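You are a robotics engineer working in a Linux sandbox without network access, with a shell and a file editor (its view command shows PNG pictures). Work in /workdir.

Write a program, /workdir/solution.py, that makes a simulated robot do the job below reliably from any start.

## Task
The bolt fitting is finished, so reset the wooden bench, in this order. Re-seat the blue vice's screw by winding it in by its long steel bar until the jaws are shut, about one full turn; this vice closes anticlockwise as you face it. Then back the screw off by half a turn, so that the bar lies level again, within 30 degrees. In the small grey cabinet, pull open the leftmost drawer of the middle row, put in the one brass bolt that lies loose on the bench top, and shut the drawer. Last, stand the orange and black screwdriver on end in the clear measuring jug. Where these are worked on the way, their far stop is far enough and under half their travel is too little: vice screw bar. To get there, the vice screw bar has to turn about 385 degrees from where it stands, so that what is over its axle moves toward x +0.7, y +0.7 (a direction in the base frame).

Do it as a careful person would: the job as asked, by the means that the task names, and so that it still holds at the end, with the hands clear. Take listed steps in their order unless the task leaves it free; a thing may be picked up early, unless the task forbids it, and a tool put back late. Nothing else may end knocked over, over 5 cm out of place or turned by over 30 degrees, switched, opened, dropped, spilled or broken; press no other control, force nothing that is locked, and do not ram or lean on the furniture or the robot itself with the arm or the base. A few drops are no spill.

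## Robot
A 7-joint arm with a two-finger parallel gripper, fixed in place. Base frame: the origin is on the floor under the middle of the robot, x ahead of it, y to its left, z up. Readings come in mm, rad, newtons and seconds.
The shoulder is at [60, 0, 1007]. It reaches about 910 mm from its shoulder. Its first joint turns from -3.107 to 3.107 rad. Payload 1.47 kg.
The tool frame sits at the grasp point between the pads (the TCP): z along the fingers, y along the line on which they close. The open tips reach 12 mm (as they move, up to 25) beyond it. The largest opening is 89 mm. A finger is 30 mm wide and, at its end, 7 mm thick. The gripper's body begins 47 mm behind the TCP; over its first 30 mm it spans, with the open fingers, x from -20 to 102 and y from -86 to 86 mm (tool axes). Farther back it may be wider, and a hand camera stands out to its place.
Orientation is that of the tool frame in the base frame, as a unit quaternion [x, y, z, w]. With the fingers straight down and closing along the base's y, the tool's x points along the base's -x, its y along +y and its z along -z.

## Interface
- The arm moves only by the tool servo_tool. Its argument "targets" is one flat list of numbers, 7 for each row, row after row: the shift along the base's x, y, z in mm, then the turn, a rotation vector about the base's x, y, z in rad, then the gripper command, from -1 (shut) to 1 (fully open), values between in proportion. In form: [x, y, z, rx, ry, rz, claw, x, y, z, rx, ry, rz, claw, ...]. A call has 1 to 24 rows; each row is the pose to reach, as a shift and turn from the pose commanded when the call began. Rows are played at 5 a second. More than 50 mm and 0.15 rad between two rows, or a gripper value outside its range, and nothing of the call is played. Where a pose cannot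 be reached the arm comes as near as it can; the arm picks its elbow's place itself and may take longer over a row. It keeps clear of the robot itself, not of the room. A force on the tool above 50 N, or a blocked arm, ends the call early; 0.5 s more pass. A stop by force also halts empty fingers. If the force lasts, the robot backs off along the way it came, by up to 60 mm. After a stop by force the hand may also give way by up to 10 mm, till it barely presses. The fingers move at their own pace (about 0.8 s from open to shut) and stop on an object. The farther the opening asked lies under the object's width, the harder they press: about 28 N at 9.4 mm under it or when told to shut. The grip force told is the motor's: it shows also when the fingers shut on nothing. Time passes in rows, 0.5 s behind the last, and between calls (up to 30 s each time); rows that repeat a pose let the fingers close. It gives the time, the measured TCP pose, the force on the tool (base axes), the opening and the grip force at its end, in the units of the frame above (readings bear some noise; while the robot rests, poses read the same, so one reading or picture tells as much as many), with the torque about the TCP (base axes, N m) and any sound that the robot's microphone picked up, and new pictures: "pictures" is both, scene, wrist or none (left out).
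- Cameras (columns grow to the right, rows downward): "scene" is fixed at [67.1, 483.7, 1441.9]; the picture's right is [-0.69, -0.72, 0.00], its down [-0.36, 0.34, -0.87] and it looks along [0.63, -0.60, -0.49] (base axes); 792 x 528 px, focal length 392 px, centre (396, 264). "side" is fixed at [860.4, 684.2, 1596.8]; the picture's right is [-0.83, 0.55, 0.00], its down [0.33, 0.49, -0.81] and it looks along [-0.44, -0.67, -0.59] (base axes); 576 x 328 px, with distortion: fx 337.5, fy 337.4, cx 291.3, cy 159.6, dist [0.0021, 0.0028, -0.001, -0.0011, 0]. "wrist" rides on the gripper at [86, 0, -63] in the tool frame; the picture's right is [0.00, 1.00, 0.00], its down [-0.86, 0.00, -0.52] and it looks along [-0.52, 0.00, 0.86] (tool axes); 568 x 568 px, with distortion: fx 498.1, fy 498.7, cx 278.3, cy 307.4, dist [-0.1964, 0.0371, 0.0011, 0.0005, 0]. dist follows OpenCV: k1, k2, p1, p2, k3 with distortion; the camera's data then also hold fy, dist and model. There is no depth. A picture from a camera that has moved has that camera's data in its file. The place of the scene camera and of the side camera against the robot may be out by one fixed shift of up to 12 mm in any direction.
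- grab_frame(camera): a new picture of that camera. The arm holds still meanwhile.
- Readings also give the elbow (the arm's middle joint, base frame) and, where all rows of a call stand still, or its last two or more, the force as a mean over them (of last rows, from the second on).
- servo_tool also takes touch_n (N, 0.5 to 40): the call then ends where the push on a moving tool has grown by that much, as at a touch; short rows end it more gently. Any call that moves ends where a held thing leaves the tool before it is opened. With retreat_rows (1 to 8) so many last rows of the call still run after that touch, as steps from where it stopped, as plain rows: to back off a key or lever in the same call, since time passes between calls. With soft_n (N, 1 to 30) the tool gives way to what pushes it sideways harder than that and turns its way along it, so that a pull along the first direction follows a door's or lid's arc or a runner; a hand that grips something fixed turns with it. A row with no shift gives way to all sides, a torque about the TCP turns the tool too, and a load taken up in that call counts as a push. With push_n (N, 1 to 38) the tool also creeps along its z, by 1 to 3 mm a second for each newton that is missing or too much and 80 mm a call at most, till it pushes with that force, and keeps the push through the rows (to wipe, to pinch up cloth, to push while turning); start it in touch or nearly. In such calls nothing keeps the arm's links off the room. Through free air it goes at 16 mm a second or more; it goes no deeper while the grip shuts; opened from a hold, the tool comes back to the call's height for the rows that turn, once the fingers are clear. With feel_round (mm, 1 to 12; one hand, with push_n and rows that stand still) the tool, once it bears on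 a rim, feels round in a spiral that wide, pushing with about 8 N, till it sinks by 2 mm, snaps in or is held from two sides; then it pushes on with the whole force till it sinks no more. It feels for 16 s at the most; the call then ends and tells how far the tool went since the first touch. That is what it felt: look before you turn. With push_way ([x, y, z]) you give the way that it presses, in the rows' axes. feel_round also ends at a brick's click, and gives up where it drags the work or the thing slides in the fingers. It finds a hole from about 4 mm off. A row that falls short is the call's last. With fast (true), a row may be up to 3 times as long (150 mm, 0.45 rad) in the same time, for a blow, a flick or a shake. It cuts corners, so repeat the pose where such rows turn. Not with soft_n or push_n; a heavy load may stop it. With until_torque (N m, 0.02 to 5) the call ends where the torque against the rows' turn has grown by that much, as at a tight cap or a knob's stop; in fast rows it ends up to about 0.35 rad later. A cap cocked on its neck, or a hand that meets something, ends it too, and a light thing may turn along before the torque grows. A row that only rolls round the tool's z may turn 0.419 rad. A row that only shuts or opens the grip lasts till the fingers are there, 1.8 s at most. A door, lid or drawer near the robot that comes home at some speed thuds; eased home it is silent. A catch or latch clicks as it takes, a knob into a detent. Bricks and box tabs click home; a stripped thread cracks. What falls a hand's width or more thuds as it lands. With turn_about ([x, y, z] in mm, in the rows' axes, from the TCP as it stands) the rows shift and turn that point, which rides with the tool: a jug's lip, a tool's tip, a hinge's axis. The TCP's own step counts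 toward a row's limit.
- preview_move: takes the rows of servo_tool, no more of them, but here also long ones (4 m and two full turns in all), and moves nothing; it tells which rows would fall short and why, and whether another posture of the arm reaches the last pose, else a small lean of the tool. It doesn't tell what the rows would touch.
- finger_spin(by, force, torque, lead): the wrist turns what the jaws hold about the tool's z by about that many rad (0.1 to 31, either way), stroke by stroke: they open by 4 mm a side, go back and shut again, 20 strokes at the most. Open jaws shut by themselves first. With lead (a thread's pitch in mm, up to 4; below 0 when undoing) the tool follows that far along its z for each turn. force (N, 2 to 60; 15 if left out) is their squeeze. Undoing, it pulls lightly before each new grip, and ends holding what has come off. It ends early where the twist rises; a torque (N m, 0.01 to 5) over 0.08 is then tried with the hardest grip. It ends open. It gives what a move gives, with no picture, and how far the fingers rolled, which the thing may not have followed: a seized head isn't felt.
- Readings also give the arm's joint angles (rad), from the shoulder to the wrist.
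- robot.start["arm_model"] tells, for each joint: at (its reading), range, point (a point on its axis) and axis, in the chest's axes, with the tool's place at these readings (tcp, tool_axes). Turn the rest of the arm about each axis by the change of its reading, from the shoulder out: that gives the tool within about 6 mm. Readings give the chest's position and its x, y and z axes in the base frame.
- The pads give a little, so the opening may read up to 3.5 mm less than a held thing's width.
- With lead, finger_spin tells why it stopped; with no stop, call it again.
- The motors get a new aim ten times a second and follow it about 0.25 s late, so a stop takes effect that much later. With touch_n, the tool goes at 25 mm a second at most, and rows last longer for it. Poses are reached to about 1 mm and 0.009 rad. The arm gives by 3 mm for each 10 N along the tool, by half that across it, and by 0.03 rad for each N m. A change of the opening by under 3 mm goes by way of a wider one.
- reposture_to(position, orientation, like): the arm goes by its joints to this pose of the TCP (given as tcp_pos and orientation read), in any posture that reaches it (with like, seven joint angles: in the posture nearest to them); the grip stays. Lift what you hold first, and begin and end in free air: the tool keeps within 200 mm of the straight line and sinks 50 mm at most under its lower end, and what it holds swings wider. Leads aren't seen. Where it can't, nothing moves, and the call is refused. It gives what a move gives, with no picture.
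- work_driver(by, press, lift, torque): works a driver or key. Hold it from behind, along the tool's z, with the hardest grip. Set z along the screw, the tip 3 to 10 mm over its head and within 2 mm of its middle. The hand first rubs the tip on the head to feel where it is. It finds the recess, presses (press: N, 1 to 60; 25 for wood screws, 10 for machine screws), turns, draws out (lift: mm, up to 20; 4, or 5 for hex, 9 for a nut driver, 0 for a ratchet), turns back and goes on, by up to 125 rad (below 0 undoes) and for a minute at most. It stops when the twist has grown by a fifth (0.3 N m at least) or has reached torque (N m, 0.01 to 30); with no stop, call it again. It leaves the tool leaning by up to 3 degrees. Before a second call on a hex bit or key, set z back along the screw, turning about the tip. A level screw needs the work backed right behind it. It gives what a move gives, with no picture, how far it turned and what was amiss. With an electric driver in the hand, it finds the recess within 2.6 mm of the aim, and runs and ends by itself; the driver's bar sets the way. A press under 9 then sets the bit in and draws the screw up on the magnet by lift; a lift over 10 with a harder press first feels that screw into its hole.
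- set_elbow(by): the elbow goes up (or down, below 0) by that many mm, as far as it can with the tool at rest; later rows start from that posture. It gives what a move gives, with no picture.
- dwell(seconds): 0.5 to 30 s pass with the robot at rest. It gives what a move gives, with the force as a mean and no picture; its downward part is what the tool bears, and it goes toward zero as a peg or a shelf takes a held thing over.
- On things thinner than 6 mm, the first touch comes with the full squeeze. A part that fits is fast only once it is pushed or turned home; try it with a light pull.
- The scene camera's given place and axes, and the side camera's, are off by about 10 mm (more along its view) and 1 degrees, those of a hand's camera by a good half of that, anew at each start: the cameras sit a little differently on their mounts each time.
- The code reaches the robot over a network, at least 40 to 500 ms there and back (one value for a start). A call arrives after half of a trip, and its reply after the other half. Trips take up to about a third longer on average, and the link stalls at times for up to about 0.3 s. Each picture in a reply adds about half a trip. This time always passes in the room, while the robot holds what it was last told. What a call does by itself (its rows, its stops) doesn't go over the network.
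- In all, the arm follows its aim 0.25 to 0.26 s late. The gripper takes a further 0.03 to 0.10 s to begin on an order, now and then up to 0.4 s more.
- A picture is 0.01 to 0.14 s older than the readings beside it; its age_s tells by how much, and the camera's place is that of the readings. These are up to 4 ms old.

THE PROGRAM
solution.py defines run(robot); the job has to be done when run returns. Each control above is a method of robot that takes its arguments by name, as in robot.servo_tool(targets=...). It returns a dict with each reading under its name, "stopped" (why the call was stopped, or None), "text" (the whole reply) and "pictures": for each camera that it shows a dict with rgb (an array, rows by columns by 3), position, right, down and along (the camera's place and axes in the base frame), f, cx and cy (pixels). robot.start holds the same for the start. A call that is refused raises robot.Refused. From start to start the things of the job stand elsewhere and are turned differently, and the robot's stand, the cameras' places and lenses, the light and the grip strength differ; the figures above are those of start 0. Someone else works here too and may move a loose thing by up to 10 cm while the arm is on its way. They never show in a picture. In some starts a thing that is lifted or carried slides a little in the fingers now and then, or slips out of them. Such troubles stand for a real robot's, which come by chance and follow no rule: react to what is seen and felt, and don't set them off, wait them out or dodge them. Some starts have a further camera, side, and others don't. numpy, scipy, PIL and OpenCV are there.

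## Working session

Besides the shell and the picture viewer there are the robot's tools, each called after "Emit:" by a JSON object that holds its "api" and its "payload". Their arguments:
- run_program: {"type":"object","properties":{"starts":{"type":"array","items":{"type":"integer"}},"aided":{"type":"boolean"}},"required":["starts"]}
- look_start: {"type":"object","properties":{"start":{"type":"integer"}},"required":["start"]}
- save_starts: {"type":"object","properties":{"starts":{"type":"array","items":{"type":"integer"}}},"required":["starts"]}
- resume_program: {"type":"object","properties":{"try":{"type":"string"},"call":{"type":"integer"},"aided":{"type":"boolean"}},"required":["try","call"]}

Start 0 reads:
clock: 0.0
tcp_pos: [295.6, 123.1, 1300.2]
orientation: [0.0, 1.0, 0.0, 0.0]
ft_force: [0.0, -0.2, -0.8]
torque: [0.04, -0.03, 0.01]
width: 88.5
gripper_force: 0.1
joint angles: [1.105, -0.417, -0.342, 1.377, -0.162, 2.152, -2.442]
elbow: [44.6, -73.6, 1294.9]
chest position: [0.3, 0.1, 1007.2]
chest axes: [[1.0, 0.0004, 0.0], [-0.0004, 1.0, 0.0], [0.0, 0.0, 1.0]]
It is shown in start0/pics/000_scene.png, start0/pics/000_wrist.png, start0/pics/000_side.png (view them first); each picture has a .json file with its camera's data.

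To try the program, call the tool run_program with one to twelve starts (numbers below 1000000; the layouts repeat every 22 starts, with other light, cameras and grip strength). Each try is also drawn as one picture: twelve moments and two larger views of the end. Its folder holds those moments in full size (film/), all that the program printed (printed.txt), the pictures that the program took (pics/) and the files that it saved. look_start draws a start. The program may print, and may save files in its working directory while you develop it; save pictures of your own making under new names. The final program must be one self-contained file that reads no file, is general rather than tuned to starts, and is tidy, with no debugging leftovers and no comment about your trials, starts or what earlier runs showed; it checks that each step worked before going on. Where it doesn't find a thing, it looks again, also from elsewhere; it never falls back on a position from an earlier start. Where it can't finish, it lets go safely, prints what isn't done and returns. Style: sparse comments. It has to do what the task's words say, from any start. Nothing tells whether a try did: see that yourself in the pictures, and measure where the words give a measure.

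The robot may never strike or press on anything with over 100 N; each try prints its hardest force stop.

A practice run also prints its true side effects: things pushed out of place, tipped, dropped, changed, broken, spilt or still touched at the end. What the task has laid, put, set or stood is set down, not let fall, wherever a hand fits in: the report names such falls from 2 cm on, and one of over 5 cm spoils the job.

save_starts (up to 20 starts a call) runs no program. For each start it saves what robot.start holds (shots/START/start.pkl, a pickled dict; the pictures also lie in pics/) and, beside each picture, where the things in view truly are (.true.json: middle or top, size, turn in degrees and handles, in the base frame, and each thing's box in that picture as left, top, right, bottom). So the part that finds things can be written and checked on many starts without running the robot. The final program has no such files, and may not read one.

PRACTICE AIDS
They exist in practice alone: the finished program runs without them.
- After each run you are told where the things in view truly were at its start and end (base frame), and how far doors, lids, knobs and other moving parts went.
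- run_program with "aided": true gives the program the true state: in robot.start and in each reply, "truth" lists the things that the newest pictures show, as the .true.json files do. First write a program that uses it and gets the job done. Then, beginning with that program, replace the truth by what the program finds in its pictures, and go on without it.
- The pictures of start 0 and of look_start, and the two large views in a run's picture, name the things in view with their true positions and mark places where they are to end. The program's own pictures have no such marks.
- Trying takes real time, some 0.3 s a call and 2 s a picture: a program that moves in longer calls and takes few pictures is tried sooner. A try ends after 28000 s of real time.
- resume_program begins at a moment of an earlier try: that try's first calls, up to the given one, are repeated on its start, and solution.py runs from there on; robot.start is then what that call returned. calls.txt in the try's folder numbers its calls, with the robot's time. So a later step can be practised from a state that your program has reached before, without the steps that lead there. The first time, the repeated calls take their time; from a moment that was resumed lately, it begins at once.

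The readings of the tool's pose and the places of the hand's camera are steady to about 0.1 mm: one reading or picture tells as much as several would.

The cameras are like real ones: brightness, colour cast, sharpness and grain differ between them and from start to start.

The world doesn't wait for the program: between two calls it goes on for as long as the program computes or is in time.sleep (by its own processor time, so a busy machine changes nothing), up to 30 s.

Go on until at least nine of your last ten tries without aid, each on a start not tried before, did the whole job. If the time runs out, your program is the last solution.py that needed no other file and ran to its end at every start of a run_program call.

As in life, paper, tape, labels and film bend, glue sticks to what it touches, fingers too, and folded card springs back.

```bash
cd /workdir; ls -laR . | head -50; cat start0/pics/*.json; nproc; free -g; python3 -c "import cv2, scipy, numpy; print(cv2.__version__, scipy.__version__, numpy.__version__)"; pip list 2>/dev/null
```

```text
.:
total 16
drwxr-xr-x  4 agent agent 4096 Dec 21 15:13 .
drwxr-xr-x 22 root  root  4096 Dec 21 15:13 ..
drwxr-xr-x  2 agent agent 4096 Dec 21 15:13 pics
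drwxr-xr-x  3 agent agent 4096 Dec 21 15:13 start0

./pics:
total 8
drwxr-xr-x 2 agent agent 4096 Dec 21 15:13 .
drwxr-xr-x 4 agent agent 4096 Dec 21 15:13 ..

./start0:
total 12
drwxr-xr-x 3 agent agent 4096 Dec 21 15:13 .
drwxr-xr-x 4 agent agent 4096 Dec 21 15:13 ..
drwxr-xr-x 2 agent agent 4096 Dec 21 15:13 pics

./start0/pics:
total 1124
drwxr-xr-x 2 agent agent   4096 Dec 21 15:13 .
drwxr-xr-x 3 agent agent   4096 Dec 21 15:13 ..
-rw-r--r-- 1 agent agent    194 Jan  1  1970 000_scene.json
-rw-r--r-- 1 agent agent 486697 Jan  1  1970 000_scene.png
-rw-r--r-- 1 agent agent    273 Jan  1  1970 000_side.json
-rw-r--r-- 1 agent agent 249420 Jan  1  1970 000_side.png
-rw-r--r-- 1 agent agent    272 Jan  1  1970 000_wrist.json
-rw-r--r-- 1 agent agent 391360 Jan  1  1970 000_wrist.png
{"position": [67.1, 483.7, 1441.9], "right": [-0.6893, -0.7245, 0.0], "down": [-0.3578, 0.3404, -0.8695], "along": [0.63, -0.5994, -0.4939], "f": 392.0, "cx": 396.0, "cy": 264.0, "age_s": 0.113}{"position": [860.4, 684.2, 1596.8], "right": [-0.8346, 0.5509, 0.0], "down": [0.326, 0.4939, -0.8061], "along": [-0.4441, -0.6728, -0.5918], "f": 337.5, "cx": 291.3, "cy": 159.6, "fy": 337.4, "dist": [0.0021, 0.0028, -0.001, -0.0011, 0], "model": "radial", "age_s": 0.133}{"position": [208.9, 123.5, 1363.8], "right": [-0.0008, 1.0, -0.0001], "down": [0.8562, 0.0008, 0.5167], "along": [0.5167, 0.0004, -0.8562], "f": 498.1, "cx": 278.3, "cy": 307.4, "fy": 498.7, "dist": [-0.1964, 0.0371, 0.0011, 0.0005, 0], "model": "radial", "age_s": 0.105}2
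               total        used        free      shared  buff/cache   available
Mem:               3           0           3           0           0           3
Swap:              0           0           0
4.12.0 1.16.1 2.3.5
```

View /workdir/start0/pics/000_scene.png

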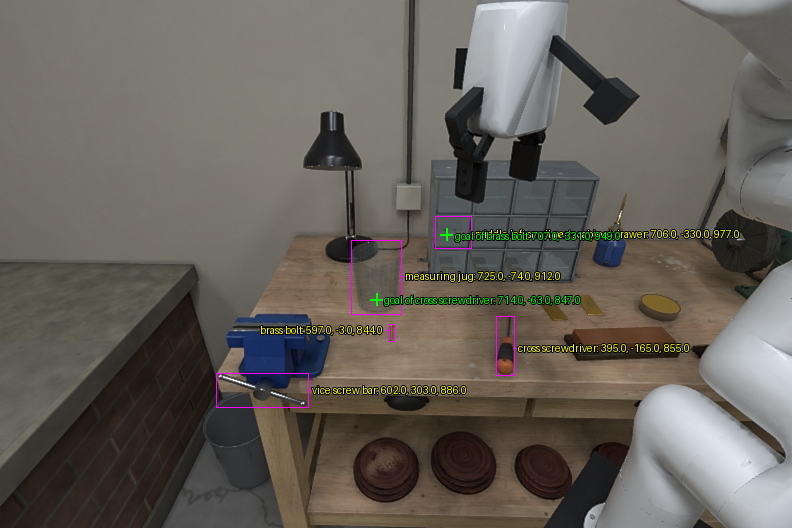

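View /workdir/start0/pics/000_wrist.png

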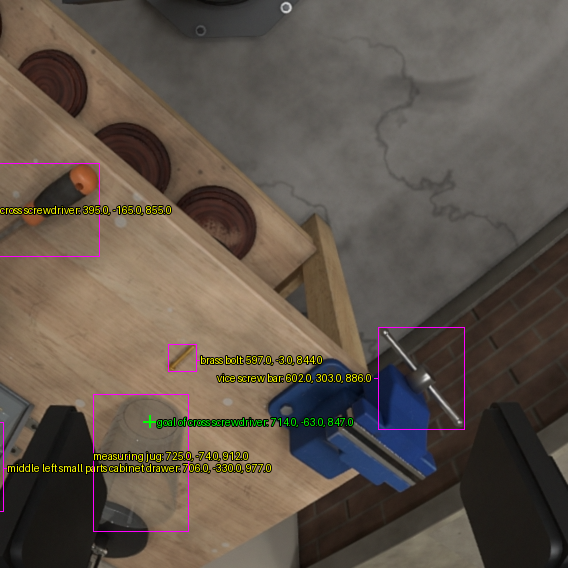

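View /workdir/start0/pics/000_side.png

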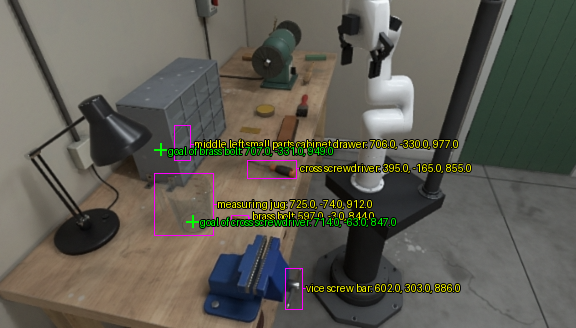

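Emit:
{"api": "save_starts", "payload": {"starts": [0,1,2,3,4,5,6,7,8,9,10,11,12,13,14,15,16,17,18,19]}}

```text
shots/0: start.pkl, pics/000_scene.true.json, pics/000_wrist.true.json, pics/000_side.true.json
shots/1: start.pkl, pics/000_scene.true.json, pics/000_wrist.true.json, pics/000_side.true.json
shots/2: start.pkl, pics/000_scene.true.json, pics/000_wrist.true.json, pics/000_side.true.json
shots/3: start.pkl, pics/000_scene.true.json, pics/000_wrist.true.json, pics/000_side.true.json
shots/4: start.pkl, pics/000_scene.true.json, pics/000_wrist.true.json, pics/000_side.true.json
shots/5: start.pkl, pics/000_scene.true.json, pics/000_wrist.true.json, pics/000_side.true.json
shots/6: start.pkl, pics/000_scene.true.json, pics/000_wrist.true.json, pics/000_side.true.json
shots/7: start.pkl, pics/000_scene.true.json, pics/000_wrist.true.json, pics/000_side.true.json
shots/8: start.pkl, pics/000_scene.true.json, pics/000_wrist.true.json, pics/000_side.true.json
shots/9: start.pkl, pics/000_scene.true.json, pics/000_wrist.true.json, pics/000_side.true.json
shots/10: start.pkl, pics/000_scene.true.json, pics/000_wrist.true.json, pics/000_side.true.json
shots/11: start.pkl, pics/000_scene.true.json, pics/000_wrist.true.json, pics/000_side.true.json
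shots/12: start.pkl, pics/000_scene.true.json, pics/000_wrist.true.json, pics/000_side.true.json
shots/13: start.pkl, pics/000_scene.true.json, pics/000_wrist.true.json, pics/000_side.true.json
shots/14: start.pkl, pics/000_scene.true.json, pics/000_wrist.true.json, pics/000_side.true.json
shots/15: start.pkl, pics/000_scene.true.json, pics/000_wrist.true.json, pics/000_side.true.json
shots/16: start.pkl, pics/000_scene.true.json, pics/000_wrist.true.json, pics/000_side.true.json
shots/17: start.pkl, pics/000_scene.true.json, pics/000_wrist.true.json, pics/000_side.true.json
shots/18: start.pkl, pics/000_scene.true.json, pics/000_wrist.true.json, pics/000_side.true.json
shots/19: start.pkl, pics/000_scene.true.json, pics/000_wrist.true.json, pics/000_side.true.json
```

```bash
cd /workdir; ls -R shots/0; for f in shots/0/pics/*.true.json; do echo $f; cat $f; echo; done; python3 -c "
import pickle
s=pickle.load(open('shots/0/start.pkl','rb'))
for k,v in s.items():
    if k=='pictures':
        for c,p in v.items(): print(c,{a:(b if a!='rgb' else b.shape) for a,b in p.items()})
    else: print(k,':',v)
"
```

```text
shots/0:
pics
start.pkl

shots/0/pics:
000_scene.json
000_scene.png
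000_scene.true.json
000_side.json
000_side.png
000_side.true.json
000_wrist.json
000_wrist.png
000_wrist.true.json
shots/0/pics/000_scene.true.json
{"time_s": 0.0, "things": [{"name": "vice screw bar", "centre": [602.0, 303.0, 886.0], "handles": [[601.0, 305.0, 886.0]], "moves": "turns", "axis": [0.71, -0.71, 0.0], "pivot": [613.0, 292.0, 886.0], "now": 385.0, "shut_open": [0.0, 200.0], "box": [216, 373, 308, 407]}, {"name": "middle left small parts cabinet drawer", "centre": [706.0, -330.0, 977.0], "handles": [[647.0, -272.0, 994.0]], "moves": "slides", "axis": [-0.71, 0.71, 0.0], "now": 0.0, "shut_open": [0.0, 125.0], "box": [435, 216, 471, 248]}, {"name": "brass bolt", "centre": [597.0, -3.0, 844.0], "size": [49.0, 10.0, 11.0], "yaw": -45.0, "tilt": 3, "foot_top_z": [837.0, 851.0], "box": [389, 324, 394, 341]}, {"name": "middle left small parts cabinet drawer inside", "top": [707.0, -331.0, 949.0], "size": [83.0, 145.0], "yaw": -135.0}, {"name": "cross screwdriver", "centre": [395.0, -165.0, 855.0], "size": [204.0, 34.0, 31.0], "yaw": -61.0, "tilt": 0, "foot_top_z": [840.0, 871.0], "handles": [[368.0, -115.0, 855.0]], "box": [496, 316, 514, 375]}, {"name": "measuring jug", "centre": [725.0, -74.0, 912.0], "size": [173.0, 120.0, 145.0], "yaw": -45.0, "tilt": 0, "foot_top_z": [840.0, 985.0], "handles": [[781.0, -131.0, 920.0]], "box": [351, 240, 401, 314]}]}
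shots/0/pics/000_side.true.json
{"time_s": 0.0, "things": [{"name": "vice screw bar", "centre": [602.0, 303.0, 886.0], "handles": [[601.0, 305.0, 886.0]], "moves": "turns", "axis": [0.71, -0.71, 0.0], "pivot": [613.0, 292.0, 886.0], "now": 385.0, "shut_open": [0.0, 200.0], "box": [285, 268, 302, 309]}, {"name": "middle left small parts cabinet drawer", "centre": [706.0, -330.0, 977.0], "handles": [[647.0, -272.0, 994.0]], "moves": "slides", "axis": [-0.71, 0.71, 0.0], "now": 0.0, "shut_open": [0.0, 125.0], "box": [174, 125, 190, 160]}, {"name": "brass bolt", "centre": [597.0, -3.0, 844.0], "size": [49.0, 10.0, 11.0], "yaw": -45.0, "tilt": 3, "foot_top_z": [837.0, 851.0], "box": [231, 215, 248, 220]}, {"name": "middle left small parts cabinet drawer inside", "top": [707.0, -331.0, 949.0], "size": [83.0, 145.0], "yaw": -135.0}, {"name": "cross screwdriver", "centre": [395.0, -165.0, 855.0], "size": [204.0, 34.0, 31.0], "yaw": -61.0, "tilt": 0, "foot_top_z": [840.0, 871.0], "handles": [[368.0, -115.0, 855.0]], "box": [247, 160, 296, 178]}, {"name": "measuring jug", "centre": [725.0, -74.0, 912.0], "size": [173.0, 120.0, 145.0], "yaw": -45.0, "tilt": 0, "foot_top_z": [840.0, 985.0], "handles": [[781.0, -131.0, 920.0]], "box": [154, 173, 213, 235]}]}
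shots/0/pics/000_wrist.true.json
{"time_s": 0.0, "things": [{"name": "vice screw bar", "centre": [602.0, 303.0, 886.0], "handles": [[601.0, 305.0, 886.0]], "moves": "turns", "axis": [0.71, -0.71, 0.0], "pivot": [613.0, 292.0, 886.0], "now": 385.0, "shut_open": [0.0, 200.0], "box": [378, 327, 464, 429]}, {"name": "middle left small parts cabinet drawer", "centre": [706.0, -330.0, 977.0], "handles": [[647.0, -272.0, 994.0]], "moves": "slides", "axis": [-0.71, 0.71, 0.0], "now": 0.0, "shut_open": [0.0, 125.0], "box": [-51, 422, 3, 511]}, {"name": "brass bolt", "centre": [597.0, -3.0, 844.0], "size": [49.0, 10.0, 11.0], "yaw": -45.0, "tilt": 3, "foot_top_z": [837.0, 851.0], "box": [168, 344, 196, 371]}, {"name": "middle left small parts cabinet drawer inside", "top": [707.0, -331.0, 949.0], "size": [83.0, 145.0], "yaw": -135.0}, {"name": "cross screwdriver", "centre": [395.0, -165.0, 855.0], "size": [204.0, 34.0, 31.0], "yaw": -61.0, "tilt": 0, "foot_top_z": [840.0, 871.0], "handles": [[368.0, -115.0, 855.0]], "box": [-26, 163, 99, 256]}, {"name": "measuring jug", "centre": [725.0, -74.0, 912.0], "size": [173.0, 120.0, 145.0], "yaw": -45.0, "tilt": 0, "foot_top_z": [840.0, 985.0], "handles": [[781.0, -131.0, 920.0]], "box": [93, 394, 188, 531]}]}
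stopped : None
text : clock: 0.0
tcp_pos: [295.6, 123.1, 1300.2]
orientation: [0.0, 1.0, 0.0, 0.0]
ft_force: [0.0, -0.2, -0.8]
torque: [0.04, -0.03, 0.01]
width: 88.5
gripper_force: 0.1
joint angles: [1.105, -0.417, -0.342, 1.377, -0.162, 2.152, -2.442]
elbow: [44.6, -73.6, 1294.9]
chest position: [0.3, 0.1, 1007.2]
chest axes: [[1.0, 0.0004, 0.0], [-0.0004, 1.0, 0.0], [0.0, 0.0, 1.0]]
clock : 0.0
tcp_pos : [295.6, 123.1, 1300.2]
orientation : [0.0, 1.0, 0.0, 0.0]
ft_force : [0.0, -0.2, -0.8]
torque : [0.04, -0.03, 0.01]
width : 88.5
gripper_force : 0.1
joint angles : [1.105, -0.417, -0.342, 1.377, -0.162, 2.152, -2.442]
elbow : [44.6, -73.6, 1294.9]
chest position : [0.3, 0.1, 1007.2]
chest axes : [[1.0, 0.0004, 0.0], [-0.0004, 1.0, 0.0], [0.0, 0.0, 1.0]]
scene {'position': array([  67.1,  483.7, 1441.9]), 'right': array([-0.6893, -0.7245,  0.    ]), 'down': array([-0.3578,  0.3404, -0.8695]), 'along': array([ 0.63  , -0.5994, -0.4939]), 'f': 392.0, 'cx': 396.0, 'cy': 264.0, 'age_s': 0.113, 'rgb': (528, 792, 3)}
wrist {'position': array([ 208.9,  123.5, 1363.8]), 'right': array([-8.e-04,  1.e+00, -1.e-04]), 'down': array([8.562e-01, 8.000e-04, 5.167e-01]), 'along': array([ 5.167e-01,  4.000e-04, -8.562e-01]), 'f': 498.1, 'cx': 278.3, 'cy': 307.4, 'fy': 498.7, 'dist': array([-0.1964,  0.0371,  0.0011,  0.0005,  0.    ]), 'model': 'radial', 'age_s': 0.105, 'rgb': (568, 568, 3)}
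side {'position': array([ 860.4,  684.2, 1596.8]), 'right': array([-0.8346,  0.5509,  0.    ]), 'down': array([ 0.326 ,  0.4939, -0.8061]), 'along': array([-0.4441, -0.6728, -0.5918]), 'f': 337.5, 'cx': 291.3, 'cy': 159.6, 'fy': 337.4, 'dist': array([ 0.0021,  0.0028, -0.001 , -0.0011,  0.    ]), 'model': 'radial', 'age_s': 0.133, 'rgb': (328, 576, 3)}
arm_model : {'at': [1.1041, -0.41644, -0.34174, 1.37759, -0.16301, 2.15269, -2.44241], 'range': [[-3.05433, 3.05433], [-2.02458, 2.05949], [-3.05433, 3.05433], [-0.05236, 3.15905], [-3.05433, 3.05433], [-1.65806, 3.10669], [-3.05433, 3.05433]], 'point': [[60.0, 0.0, 0.0], [60.0, 0.0, 0.0], [6.7, -105.8, 268.0], [42.7, -73.4, 288.0], [237.6, 74.2, 540.1], [237.6, 74.2, 540.1], [295.8, 123.1, 443.1]], 'axis': [[0.0, 0.0, 1.0], [-0.8931, 0.4499, 0.0], [-0.182, -0.3612, 0.9146], [-0.7035, 0.6976, 0.1356], [0.6393, 0.5378, 0.5496], [-0.6438, 0.7652, 0.0], [0.0, 0.0, -1.0]], 'slides': [False, False, False, False, False, False, False], 'tcp': [295.8, 123.1, 293.3], 'tool_axes': [[-1.0, -0.0003, 0.0], [-0.0003, 1.0, 0.0], [0.0, 0.0, -1.0]]}
```

Emit:
{"api": "save_starts", "payload": {"starts": [20,21,22,23,24,25,26,27,28,29,30,31,32,33,34,35,36,37,38,39]}}

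```text
shots/20: start.pkl, pics/000_scene.true.json, pics/000_wrist.true.json, pics/000_side.true.json
shots/21: start.pkl, pics/000_scene.true.json, pics/000_wrist.true.json, pics/000_side.true.json
shots/22: start.pkl, pics/000_scene.true.json, pics/000_wrist.true.json, pics/000_side.true.json
shots/23: start.pkl, pics/000_scene.true.json, pics/000_wrist.true.json, pics/000_side.true.json
shots/24: start.pkl, pics/000_scene.true.json, pics/000_wrist.true.json, pics/000_side.true.json
shots/25: start.pkl, pics/000_scene.true.json, pics/000_wrist.true.json, pics/000_side.true.json
shots/26: start.pkl, pics/000_scene.true.json, pics/000_wrist.true.json, pics/000_side.true.json
shots/27: start.pkl, pics/000_scene.true.json, pics/000_wrist.true.json, pics/000_side.true.json
shots/28: start.pkl, pics/000_scene.true.json, pics/000_wrist.true.json, pics/000_side.true.json
shots/29: start.pkl, pics/000_scene.true.json, pics/000_wrist.true.json, pics/000_side.true.json
shots/30: start.pkl, pics/000_scene.true.json, pics/000_wrist.true.json, pics/000_side.true.json
shots/31: start.pkl, pics/000_scene.true.json, pics/000_wrist.true.json, pics/000_side.true.json
shots/32: start.pkl, pics/000_scene.true.json, pics/000_wrist.true.json, pics/000_side.true.json
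shots/33: start.pkl, pics/000_scene.true.json, pics/000_wrist.true.json, pics/000_side.true.json
shots/34: start.pkl, pics/000_scene.true.json, pics/000_wrist.true.json, pics/000_side.true.json
shots/35: start.pkl, pics/000_scene.true.json, pics/000_wrist.true.json, pics/000_side.true.json
shots/36: start.pkl, pics/000_scene.true.json, pics/000_wrist.true.json, pics/000_side.true.json
shots/37: start.pkl, pics/000_scene.true.json, pics/000_wrist.true.json, pics/000_side.true.json
shots/38: start.pkl, pics/000_scene.true.json, pics/000_wrist.true.json, pics/000_side.true.json
shots/39: start.pkl, pics/000_scene.true.json, pics/000_wrist.true.json, pics/000_side.true.json
```

```bash
cd /workdir; mkdir -p tools view; cat > tools/summ.py <<'E'
import pickle, json, glob, numpy as np
for i in range(40):
    s=pickle.load(open(f'shots/{i}/start.pkl','rb'))
    th={}
    for f in glob.glob(f'shots/{i}/pics/*.true.json'):
        for t in json.load(open(f))['things']: th[t['name']]=t
    print(i, 'tcp',s['tcp_pos'],'ch',s['chest position'], list(s['pictures']), 'scene',s['pictures']['scene']['position'], s['pictures']['scene']['f'],s['pictures']['scene']['rgb'].shape, s['pictures']['wrist']['rgb'].shape,s['pictures']['wrist']['f'])
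    for n,t in th.items():
        print('    ',n[:22].ljust(22),{k:v for k,v in t.items() if k not in('name','box','moves','shut_open')})
E
python3 tools/summ.py | sed "s/\.0\b//g; s/'//g" | head -160
```

```text
0 tcp [295.6, 123.1, 1300.2] ch [0.3, 0.1, 1007.2] [scene, wrist, side] scene [  67.1  483.7 1441.9] 392 (528, 792, 3) (568, 568, 3) 498.1
     vice screw bar         {centre: [602, 303, 886], handles: [[601, 305, 886]], axis: [0.71, -0.71, 0], pivot: [613, 292, 886], now: 385}
     middle left small part {centre: [706, -330, 977], handles: [[647, -272, 994]], axis: [-0.71, 0.71, 0], now: 0}
     brass bolt             {centre: [597, -3, 844], size: [49, 10, 11], yaw: -45, tilt: 3, foot_top_z: [837, 851]}
     middle left small part {top: [707, -331, 949], size: [83, 145], yaw: -135}
     cross screwdriver      {centre: [395, -165, 855], size: [204, 34, 31], yaw: -61, tilt: 0, foot_top_z: [840, 871], handles: [[368, -115, 855]]}
     measuring jug          {centre: [725, -74, 912], size: [173, 120, 145], yaw: -45, tilt: 0, foot_top_z: [840, 985], handles: [[781, -131, 920]]}
1 tcp [290.7, 134.4, 1312.1] ch [0, -0, 1007.2] [scene, wrist, side] scene [  74.  -493.5 1604.6] 265.4 (528, 792, 3) (568, 568, 3) 498.1
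     vice screw bar         {centre: [311, 240, 886], handles: [[310, 240, 886]], axis: [1, 0, 0], pivot: [328, 240, 886], now: 385}
     middle left small part {centre: [833, -135, 977], handles: [[750, -135, 994]], axis: [-1, 0, 0], now: 0}
     brass bolt             {centre: [524, 20, 844], size: [49, 10, 11], yaw: 0, tilt: 3, foot_top_z: [837, 851]}
     middle left small part {top: [834, -135, 949], size: [83, 145], yaw: -90}
     cross screwdriver      {centre: [441, -143, 855], size: [204, 34, 31], yaw: -70, tilt: 0, foot_top_z: [840, 871], handles: [[421, -90, 855]]}
     measuring jug          {centre: [797, -7, 914], size: [173, 120, 145], yaw: 179, tilt: 1, foot_top_z: [840, 987], handles: [[717, -5, 921]]}
     vice jaw               {centre: [386, 240, 910], axis: [-1, 0, 0], now: 6.4}
2 tcp [318.4, 33, 1323.8] ch [-0.1, -0, 1006.9] [scene, wrist, side] scene [  73.7  494.2 1603.5] 344.9 (528, 792, 3) (568, 568, 3) 498.1
     vice screw bar         {centre: [602, 303, 886], handles: [[601, 305, 886]], axis: [0.71, -0.71, 0], pivot: [613, 292, 886], now: 385}
     middle left small part {centre: [706, -330, 977], handles: [[647, -272, 994]], axis: [-0.71, 0.71, 0], now: 0}
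     brass bolt             {centre: [597, -3, 844], size: [49, 10, 11], yaw: -45, tilt: 3, foot_top_z: [837, 851]}
     middle left small part {top: [707, -331, 949], size: [83, 145], yaw: -135}
     cross screwdriver      {centre: [535, -177, 855], size: [204, 34, 31], yaw: 42, tilt: 0, foot_top_z: [840, 871], handles: [[493, -215, 855]]}
     measuring jug          {centre: [725, -74, 912], size: [173, 120, 145], yaw: -45, tilt: 0, foot_top_z: [840, 985], handles: [[781, -131, 920]]}
3 tcp [287.3, -266.1, 1221.5] ch [0.1, -0.1, 1007] [scene, wrist, side] scene [  63.2  634.3 1597.7] 377.4 (528, 792, 3) (568, 568, 3) 498.1
     vice screw bar         {centre: [637, 268, 886], handles: [[636, 269, 886]], axis: [0.71, -0.71, 0], pivot: [649, 257, 886], now: 385}
     middle left small part {centre: [742, -366, 977], handles: [[683, -307, 994]], axis: [-0.71, 0.71, 0], now: 0}
     brass bolt             {centre: [632, -38, 844], size: [49, 10, 11], yaw: -45, tilt: 3, foot_top_z: [837, 851]}
     middle left small part {top: [743, -367, 949], size: [83, 145], yaw: -135}
     cross screwdriver      {centre: [501, -196, 855], size: [204, 34, 31], yaw: -32, tilt: 0, foot_top_z: [840, 871], handles: [[454, -166, 855]]}
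     measuring jug          {centre: [760, -109, 912], size: [173, 120, 145], yaw: -45, tilt: 0, foot_top_z: [840, 985], handles: [[817, -166, 920]]}
     orange oilstone        {centre: [253, -366, 859], size: [70, 220, 38], yaw: -41, tilt: 0, foot_top_z: [840, 878]}
     top right small parts  {centre: [536, -572, 1074], handles: [[477, -513, 1091]], axis: [-0.71, 0.71, 0], now: 0}
     top third small parts  {centre: [605, -503, 1074], handles: [[546, -444, 1091]], axis: [-0.71, 0.71, 0], now: 0}
     blank brass plaque     {centre: [423, -394, 841], size: [85, 40, 3], yaw: -37, tilt: 0, foot_top_z: [840, 843]}
     tarnished brass plaque {centre: [368, -481, 841], size: [85, 40, 3], yaw: -45, tilt: 0, foot_top_z: [840, 843]}
     top second small parts {centre: [673, -434, 1074], handles: [[614, -376, 1091]], axis: [-0.71, 0.71, 0], now: 0}
4 tcp [314.8, -60.7, 1284.4] ch [-0.2, 0, 1007.1] [scene, wrist, side] scene [ 234.5  484.7 1438.3] 307.3 (528, 792, 3) (568, 568, 3) 498.1
     vice screw bar         {centre: [673, 303, 886], handles: [[671, 305, 886]], axis: [0.71, -0.71, 0], pivot: [684, 292, 886], now: 385}
     middle left small part {centre: [777, -330, 977], handles: [[718, -272, 994]], axis: [-0.71, 0.71, 0], now: 0}
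     brass bolt             {centre: [668, -3, 844], size: [49, 10, 11], yaw: -45, tilt: 3, foot_top_z: [837, 851]}
     middle left small part {top: [778, -331, 949], size: [83, 145], yaw: -135}
     cross screwdriver      {centre: [661, -148, 855], size: [204, 34, 31], yaw: -75, tilt: 0, foot_top_z: [840, 871], handles: [[646, -93, 855]]}
     measuring jug          {centre: [795, -74, 912], size: [173, 120, 145], yaw: -45, tilt: 0, foot_top_z: [840, 985], handles: [[852, -130, 920]]}
5 tcp [391.3, -17, 1244.5] ch [0.1, -0.3, 1006.9] [scene, wrist, side] scene [ 239.9  640.8 1439.4] 279.6 (528, 792, 3) (568, 568, 3) 498.1
     vice screw bar         {centre: [602, 303, 886], handles: [[601, 305, 886]], axis: [0.71, -0.71, 0], pivot: [613, 292, 886], now: 385}
     middle left small part {centre: [706, -330, 977], handles: [[647, -272, 994]], axis: [-0.71, 0.71, 0], now: 0}
     brass bolt             {centre: [597, -3, 844], size: [49, 10, 11], yaw: -45, tilt: 3, foot_top_z: [837, 851]}
     middle left small part {top: [707, -331, 949], size: [83, 145], yaw: -135}
     cross screwdriver      {centre: [483, -40, 855], size: [204, 34, 31], yaw: 96, tilt: 0, foot_top_z: [840, 871], handles: [[489, -96, 855]]}
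     measuring jug          {centre: [725, -74, 912], size: [173, 120, 145], yaw: -45, tilt: 0, foot_top_z: [840, 985], handles: [[781, -131, 920]]}
6 tcp [379.5, -95.6, 1254.8] ch [0.1, 0, 1006.8] [scene, wrist, side] scene [  72.3 -494.1 1601.1] 298.1 (528, 792, 3) (568, 568, 3) 498.1
     vice screw bar         {centre: [673, 303, 886], handles: [[671, 305, 886]], axis: [0.71, -0.71, 0], pivot: [684, 292, 886], now: 385}
     middle left small part {centre: [777, -330, 977], handles: [[718, -272, 994]], axis: [-0.71, 0.71, 0], now: 0}
     brass bolt             {centre: [668, -3, 844], size: [49, 10, 11], yaw: -45, tilt: 3, foot_top_z: [837, 851]}
     middle left small part {top: [778, -331, 949], size: [83, 145], yaw: -135}
     cross screwdriver      {centre: [499, -103, 855], size: [204, 34, 31], yaw: 102, tilt: 0, foot_top_z: [840, 871], handles: [[511, -158, 855]]}
     measuring jug          {centre: [744, 38, 912], size: [173, 120, 145], yaw: -46, tilt: 0, foot_top_z: [840, 985], handles: [[800, -20, 920]]}
7 tcp [305.5, -96.5, 1277.1] ch [0.1, 0.1, 1006.9] [scene, wrist, side] scene [  72.   491.8 1441.8] 325.2 (528, 792, 3) (568, 568, 3) 498.1
     vice screw bar         {centre: [602, 233, 886], handles: [[601, 234, 886]], axis: [0.71, -0.71, 0], pivot: [613, 221, 886], now: 385}
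     middle left small part {centre: [706, -401, 977], handles: [[647, -342, 994]], axis: [-0.71, 0.71, 0], now: 0}
     brass bolt             {centre: [597, -73, 844], size: [49, 10, 11], yaw: -45, tilt: 3, foot_top_z: [837, 851]}
     middle left small part {top: [707, -402, 949], size: [83, 145], yaw: -135}
     cross screwdriver      {centre: [525, -191, 855], size: [204, 34, 31], yaw: 158, tilt: 0, foot_top_z: [840, 871], handles: [[577, -211, 855]]}
     measuring jug          {centre: [725, -144, 912], size: [173, 120, 145], yaw: -45, tilt: 0, foot_top_z: [840, 985], handles: [[781, -201, 920]]}
8 tcp [276.7, -277.2, 1255.2] ch [-0, -0.1, 1007] [scene, wrist, side] scene [  62.1  480.6 1440.8] 374 (528, 792, 3) (568, 568, 3) 498.1
     vice screw bar         {centre: [567, 268, 886], handles: [[565, 269, 886]], axis: [0.71, -0.71, 0], pivot: [578, 256, 886], now: 385}
     middle left small part {centre: [671, -366, 977], handles: [[612, -307, 994]], axis: [-0.71, 0.71, 0], now: 0}
     brass bolt             {centre: [562, -38, 844], size: [49, 10, 11], yaw: -45, tilt: 3, foot_top_z: [837, 851]}
     middle left small part {top: [672, -367, 949], size: [83, 145], yaw: -135}
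     cross screwdriver      {centre: [506, -267, 855], size: [204, 34, 31], yaw: 150, tilt: 0, foot_top_z: [840, 871], handles: [[555, -295, 855]]}
     measuring jug          {centre: [689, -109, 912], size: [173, 120, 145], yaw: -45, tilt: 0, foot_top_z: [840, 985], handles: [[746, -166, 920]]}
     top third small parts  {centre: [534, -503, 1074], handles: [[475, -444, 1091]], axis: [-0.71, 0.71, 0], now: 0}
     top right small parts  {centre: [465, -572, 1074], handles: [[406, -513, 1091]], axis: [-0.71, 0.71, 0], now: 0}
     top second small parts {centre: [602, -434, 1074], handles: [[544, -376, 1091]], axis: [-0.71, 0.71, 0], now: 0}
     orange oilstone        {centre: [183, -366, 859], size: [70, 220, 38], yaw: -41, tilt: 0, foot_top_z: [840, 878]}
     blank brass plaque     {centre: [352, -394, 841], size: [85, 40, 3], yaw: -37, tilt: 0, foot_top_z: [840, 843]}
     middle third small par {centre: [534, -503, 977], handles: [[475, -444, 994]], axis: [-0.71, 0.71, 0], now: 0}
     top left small parts c {centre: [671, -366, 1074], handles: [[612, -307, 1091]], axis: [-0.71, 0.71, 0], now: 0}
     middle right small par {centre: [465, -572, 977], handles: [[406, -513, 994]], axis: [-0.71, 0.71, 0], now: 0}
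9 tcp [429.6, -79.8, 1221.6] ch [0.1, 0, 1007] [scene, wrist, side] scene [ 217.7  625.5 1443.9] 265.4 (528, 792, 3) (568, 568, 3) 498.1
     vice screw bar         {centre: [637, 268, 886], handles: [[636, 269, 886]], axis: [0.71, -0.71, 0], pivot: [649, 257, 886], now: 385}
     middle left small part {centre: [742, -366, 977], handles: [[683, -307, 994]], axis: [-0.71, 0.71, 0], now: 0}
     brass bolt             {centre: [632, -38, 844], size: [49, 10, 11], yaw: -45, tilt: 3, foot_top_z: [837, 851]}
     middle left small part {top: [743, -367, 949], size: [83, 145], yaw: -135}
     cross screwdriver      {centre: [557, -333, 855], size: [204, 34, 31], yaw: -137, tilt: 0, foot_top_z: [840, 871], handles: [[598, -294, 855]]}
     measuring jug          {centre: [760, -109, 912], size: [173, 120, 145], yaw: -45, tilt: 0, foot_top_z: [840, 985], handles: [[817, -166, 920]]}
     top left small parts c {centre: [742, -366, 1074], handles: [[683, -307, 1091]], axis: [-0.71, 0.71, 0], now: 0}
10 tcp [390.5, 29.8, 1221.9] ch [0, 0, 1006.9] [scene, wrist, side] scene [ 219.2  628.6 1438.7] 386.9 (528, 792, 3) (568, 568, 3) 498.1
     vice screw bar         {centre: [602, 303, 886], handles: [[601, 304, 886]], axis: [0.71, -0.71, 0], pivot: [613, 292, 886], now: 385}
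     middle left small part {centre: [706, -331, 977], handles: [[647, -272, 994]], axis: [-0.71, 0.71, 0], now: 0}
     brass bolt             {centre: [597, -3, 844], size: [49, 10, 11], yaw: -45, tilt: 3, foot_top_z: [837, 851]}
     middle left small part {top: [707, -332, 949], size: [83, 145], yaw: -135}
     cross screwdriver      {centre: [394, -204, 855], size: [204, 34, 31], yaw: -15, tilt: 0, foot_top_z: [840, 871], handles: [[339, -190, 855]]}
     measuring jug          {centre: [725, -74, 912], size: [173, 120, 145], yaw: -45, tilt: 0, foot_top_z: [840, 985], handles: [[781, -131, 920]]}
11 tcp [391.1, 18.1, 1261.3] ch [0.1, 0, 1006.9] [scene, wrist, side] scene [ 232.8  483.8 1597.8] 398.6 (528, 792, 3) (568, 568, 3) 498.1
     vice screw bar         {centre: [673, 303, 886], handles: [[671, 305, 886]], axis: [0.71, -0.71, 0], pivot: [684, 292, 886], now: 385}
     middle left small part {centre: [777, -330, 977], handles: [[718, -272, 994]], axis: [-0.71, 0.71, 0], now: 0}
     brass bolt             {centre: [668, -3, 844], size: [49, 10, 11], yaw: -45, tilt: 3, foot_top_z: [837, 851]}
     middle left small part {top: [778, -331, 949], size: [83, 145], yaw: -135}
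     cross screwdriver      {centre: [615, -199, 855], size: [204, 34, 31], yaw: -102, tilt: 0, foot_top_z: [840, 871], handles: [[627, -144, 855]]}
     measuring jug          {centre: [795, -74, 912], size: [173, 120, 145], yaw: -45, tilt: 0, foot_top_z: [840, 985], handles: [[852, -130, 920]]}
12 tcp [346.6, -182.2, 1259] ch [-0.1, -0, 1006.9] [scene, wrist, side] scene [ 221.8  627.9 1439.8] 316.6 (528, 792, 3) (568, 568, 3) 498.1
     vice screw bar         {centre: [602, 303, 886], handles: [[601, 305, 886]], axis: [0.71, -0.71, 0], pivot: [613, 292, 886], now: 385}
     middle left small part {centre: [706, -330, 977], handles: [[647, -272, 994]], axis: [-0.71, 0.71, 0], now: 0}
     brass bolt             {centre: [597, -3, 844], size: [49, 10, 11], yaw: -45, tilt: 3, foot_top_z: [837, 851]}
     middle left small part {top: [707, -331, 949], size: [83, 145], yaw: -135}
     cross screwdriver      {centre: [529, -199, 855], size: [204, 34, 31], yaw: -72, tilt: 0, foot_top_z: [840, 871], handles: [[511, -146, 855]]}
     measuring jug          {centre: [725, -74, 912], size: [173, 120, 145], yaw: -45, tilt: 0, foot_top_z: [840, 985], handles: [[781, -131, 920]]}
     top third small parts  {centre: [569, -468, 1074], handles: [[510, -409, 1091]], axis: [-0.71, 0.71, 0], now: 0}
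     top second small parts {centre: [638, -399, 1074], handles: [[579, -340, 1091]], axis: [-0.71, 0.71, 0], now: 0}
     top right small parts  {centre: [501, -536, 1074], handles: [[442, -477, 1091]], axis: [-0.71, 0.71, 0], now: 0}
     top left small parts c {centre: [706, -330, 1074], handles: [[647, -272, 1091]], axis: [-0.71, 0.71, 0], now: 0}
     orange oilstone        {centre: [218, -331, 859], size: [70, 220, 38], yaw: -41, tilt: 0, foot_top_z: [840, 878]}
13 tcp [389.8, -38.9, 1260.7] ch [0, -0, 1006.9] [scene, wrist, side] scene [  71.1  488.8 1442.3] 393.9 (528, 792, 3) (568, 568, 3) 498.1
     vice screw bar         {centre: [602, 303, 886], handles: [[601, 305, 886]], axis: [0.71, -0.71, 0], pivot: [613, 292, 886], now: 385}
     middle left small part {centre: [706, -330, 977], handles: [[647, -272, 994]], axis: [-0.71, 0.71, 0], now: 0}
     brass bolt             {centre: [597, -3, 844], size: [49, 10, 11], yaw: -45, tilt: 3, foot_top_z: [837, 851]}
     middle left small part {top: [707, -331, 949], size: [83, 145], yaw: -135}
     cross screwdriver      {centre: [450, -149, 855], size: [204, 34, 31], yaw: 103, tilt: 0, foot_top_z: [840, 871], handles: [[463, -204, 855]]}
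     measuring jug          {centre: [725, -74, 912], size: [173, 120, 145], yaw: -45, tilt: 0, foot_top_z: [840, 985], handles: [[781, -131, 920]]}
14 tcp [317.9, -40.2, 1288.9] ch [0.1, 0, 1007] [scene, wrist, side] scene [  53.9  481.1 1596.2] 353.1 (528, 792, 3) (568, 568, 3) 498.1
     vice screw bar         {centre: [567, 339, 886], handles: [[565, 340, 886]], axis: [0.71, -0.71, 0], pivot: [578, 327, 886], now: 385}
     middle left small part {centre: [671, -295, 977], handles: [[612, -236, 994]], axis: [-0.71, 0.71, 0], now: 0}
     brass bolt             {centre: [562, 33, 844], size: [49, 10, 11], yaw: -45, tilt: 3, foot_top_z: [837, 851]}
     cross screwdriver      {centre: [613, -112, 855], size: [204, 34, 31], yaw: 132, tilt: 0, foot_top_z: [840, 871], handles: [[651, -154, 855]]}
     measuring jug          {centre: [689, -38, 912], size: [173, 120, 145], yaw: -45, tilt: 0, foot_top_z: [840, 985], handles: [[746, -95, 920]]}
15 tcp [232.5, -220.6, 1292.5] ch [0, 0, 1007.1] [scene, wrist, side] scene [  56.5  628.8 1599.6] 388.5 (528, 792, 3) (568, 568, 3) 498.1
     vice screw bar         {centre: [673, 303, 886], handles: [[671, 305, 886]], axis: [0.71, -0.71, 0], pivot: [684, 292, 886], now: 385}
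     middle left small part {centre: [777, -330, 977], handles: [[718, -272, 994]], axis: [-0.71, 0.71, 0], now: 0}
     brass bolt             {centre: [668, -3, 844], size: [49, 10, 11], yaw: -45, tilt: 3, foot_top_z: [837, 851]}
     cross screwdriver      {centre: [483, -225, 855], size: [204, 34, 31], yaw: -73, tilt: 0, foot_top_z: [840, 871], handles: [[466, -171, 855]]}
     measuring jug          {centre: [795, -74, 912], size: [173, 120, 145], yaw: -45, tilt: 0, foot_top_z: [840, 985], handles: [[852, -130, 920]]}
16 tcp [307.8, -89, 1309.4] ch [0, -0, 1006.9] [scene, wrist, side] scene [ 406.4  481.2 1436.8] 265.4 (528, 792, 3) (568, 568, 3) 498.1
     vice screw bar         {centre: [567, 339, 886], handles: [[565, 340, 886]], axis: [0.71, -0.71, 0], pivot: [578, 327, 886], now: 385}
     middle left small part {centre: [671, -295, 977], handles: [[612, -236, 994]], axis: [-0.71, 0.71, 0], now: 0}
     brass bolt             {centre: [562, 33, 844], size: [49, 10, 11], yaw: -45, tilt: 3, foot_top_z: [837, 851]}
     middle left small part {top: [672, -296, 949], size: [83, 145], yaw: -135}
     cross screwdriver      {centre: [394, -138, 855], size: [204, 34, 31], yaw: -25, tilt: 0, foot_top_z: [840, 871], handles: [[343, -114, 855]]}
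     measuring jug          {centre: [689, -38, 912], size: [173, 120, 145], yaw: -45, tilt: 0, foot_top_z: [840, 985], handles: [[746, -95, 920]]}
17 tcp [153, -281.4, 1309.1] ch [0.2, -0.1, 1006.9] [scene, wrist, side] scene [ 398.1  626.6 1601.8] 406.3 (528, 792, 3) (568, 568, 3) 498.1
     vice screw bar         {centre: [640, -162, 886], handles: [[640, -160, 886]], axis: [0, -1, 0], pivot: [640, -178, 886], now: 385}
     middle left small part {centre: [265, -683, 977], handles: [[265, -600, 994]], axis: [0, 1, 0], now: 0}
     brass bolt             {centre: [420, -374, 844], size: [49, 10, 11], yaw: -90, tilt: 3, foot_top_z: [837, 851]}
     middle left small part {top: [265, -685, 949], size: [83, 145], yaw: 180}
     cross screwdriver      {centre: [152, -323, 855], size: [204, 34, 31], yaw: -136, tilt: 0, foot_top_z: [840, 871], handles: [[192, -284, 855]]}
     measuring jug          {centre: [460, -515, 912], size: [173, 120, 145], yaw: -90, tilt: 0, foot_top_z: [840, 985], handles: [[460, -595, 920]]}
18 tcp [309.7, -82.2, 1306.8] ch [0, -0.1, 1007.1] [scene, wrist, side] scene [ 411.4  481.4 1439.3] 345.6 (528, 792, 3) (568, 568, 3) 498.1
     vice screw bar         {centre: [637, 268, 886], handles: [[636, 269, 886]], axis: [0.71, -0.71, 0], pivot: [649, 257, 886], now: 385}
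     middle left small part {centre: [742, -366, 977], handles: [[683, -307, 994]], axis: [-0.71, 0.71, 0], now: 0}
     brass bolt             {centre: [632, -38, 844], size: [49, 10, 11], yaw: -45, tilt: 3, foot_top_z: [837, 851]}
     middle left small part {top: [743, -367, 949], size: [83, 145], yaw: -135}
     cross screwdriver      {centre: [621, -203, 855], size: [204, 34, 31], yaw: 123, tilt: 0, foot_top_z: [840, 871], handles: [[652, -251, 855]]}
     measuring jug          {centre: [760, -109, 912], size: [173, 120, 145], yaw: -45, tilt: 0, foot_top_z: [840, 985], handles: [[817, -166, 920]]}
19 tcp [313, 67.6, 1281.4] ch [0, 0.1, 1007] [scene, wrist, side] scene [  71.2  636.6 1445.1] 319 (528, 792, 3) (568, 568, 3) 498.1
     vice screw bar         {centre: [567, 339, 886], handles: [[565, 340, 886]], axis: [0.71, -0.71, 0], pivot: [578, 327, 886], now: 385}
     middle left small part {centre: [671, -295, 977], handles: [[612, -236, 994]], axis: [-0.71, 0.71, 0], now: 0}
     brass bolt             {centre: [562, 33, 844], size: [49, 10, 11], yaw: -45, tilt: 3, foot_top_z: [837, 851]}
     cross screwdriver      {centre: [470, -213, 855], size: [204, 34, 31], yaw: -168, tilt: 0, foot_top_z: [840, 871], handles: [[525, -202, 855]]}
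     measuring jug          {centre: [689, -38, 912], size: [173, 120, 145], yaw: -45, tilt: 0, foot_top_z: [840, 985], handles: [[746, -95, 920]]}
20 tcp [305.7, 264.8, 1249.3] ch [-0.1, -0.1, 1007] [scene, wrist, side] scene [ 390.1  644.3 1590.7] 377.7 (528, 792, 3) (568, 568, 3) 498.1
     vice screw bar         {centre: [161, 690, 886], handles: [[160, 690, 886]], axis: [1, 0, 0], pivot: [178, 690, 886], now: 385}Traceback (most recent call last):
  File "/workdir/tools/summ.py", line 9, in <module>
    print('    ',n[:22].ljust(22),{k:v for k,v in t.items() if k not in('name','box','moves','shut_open')})
    ~~~~~^^^^^^^^^^^^^^^^^^^^^^^^^^^^^^^^^^^^^^^^^^^^^^^^^^^^^^^^^^^^^^^^^^^^^^^^^^^^^^^^^^^^^^^^^^^^^^^^^^
BrokenPipeError: [Errno 32] Broken pipe
```

```bash
cd /workdir; cat > tools/mont.py <<'E'
import sys, cv2, numpy as np
def mont(files, out, cols, scale=1.0):
    ims=[cv2.imread(f) if isinstance(f,str) else f for f in files]
    ims=[cv2.resize(i,None,fx=scale,fy=scale,interpolation=cv2.INTER_AREA if scale<1 else cv2.INTER_CUBIC) for i in ims]
    h=max(i.shape[0] for i in ims); w=max(i.shape[1] for i in ims)
    rows=(len(ims)+cols-1)//cols
    M=np.zeros((rows*h,cols*w,3),np.uint8)
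    for k,i in enumerate(ims):
        r,c=divmod(k,cols); M[r*h:r*h+i.shape[0],c*w:c*w+i.shape[1]]=i
    cv2.imwrite(out,M)
if __name__=='__main__':
    mont(sys.argv[4:],sys.argv[1],int(sys.argv[2]),float(sys.argv[3]))
E
python3 tools/mont.py view/m1.png 3 0.8 $(for i in 0 1 2 3 4 5 6 7 8 9 10 11; do echo shots/$i/pics/000_scene.png; done)
```

```text
(no output)
```

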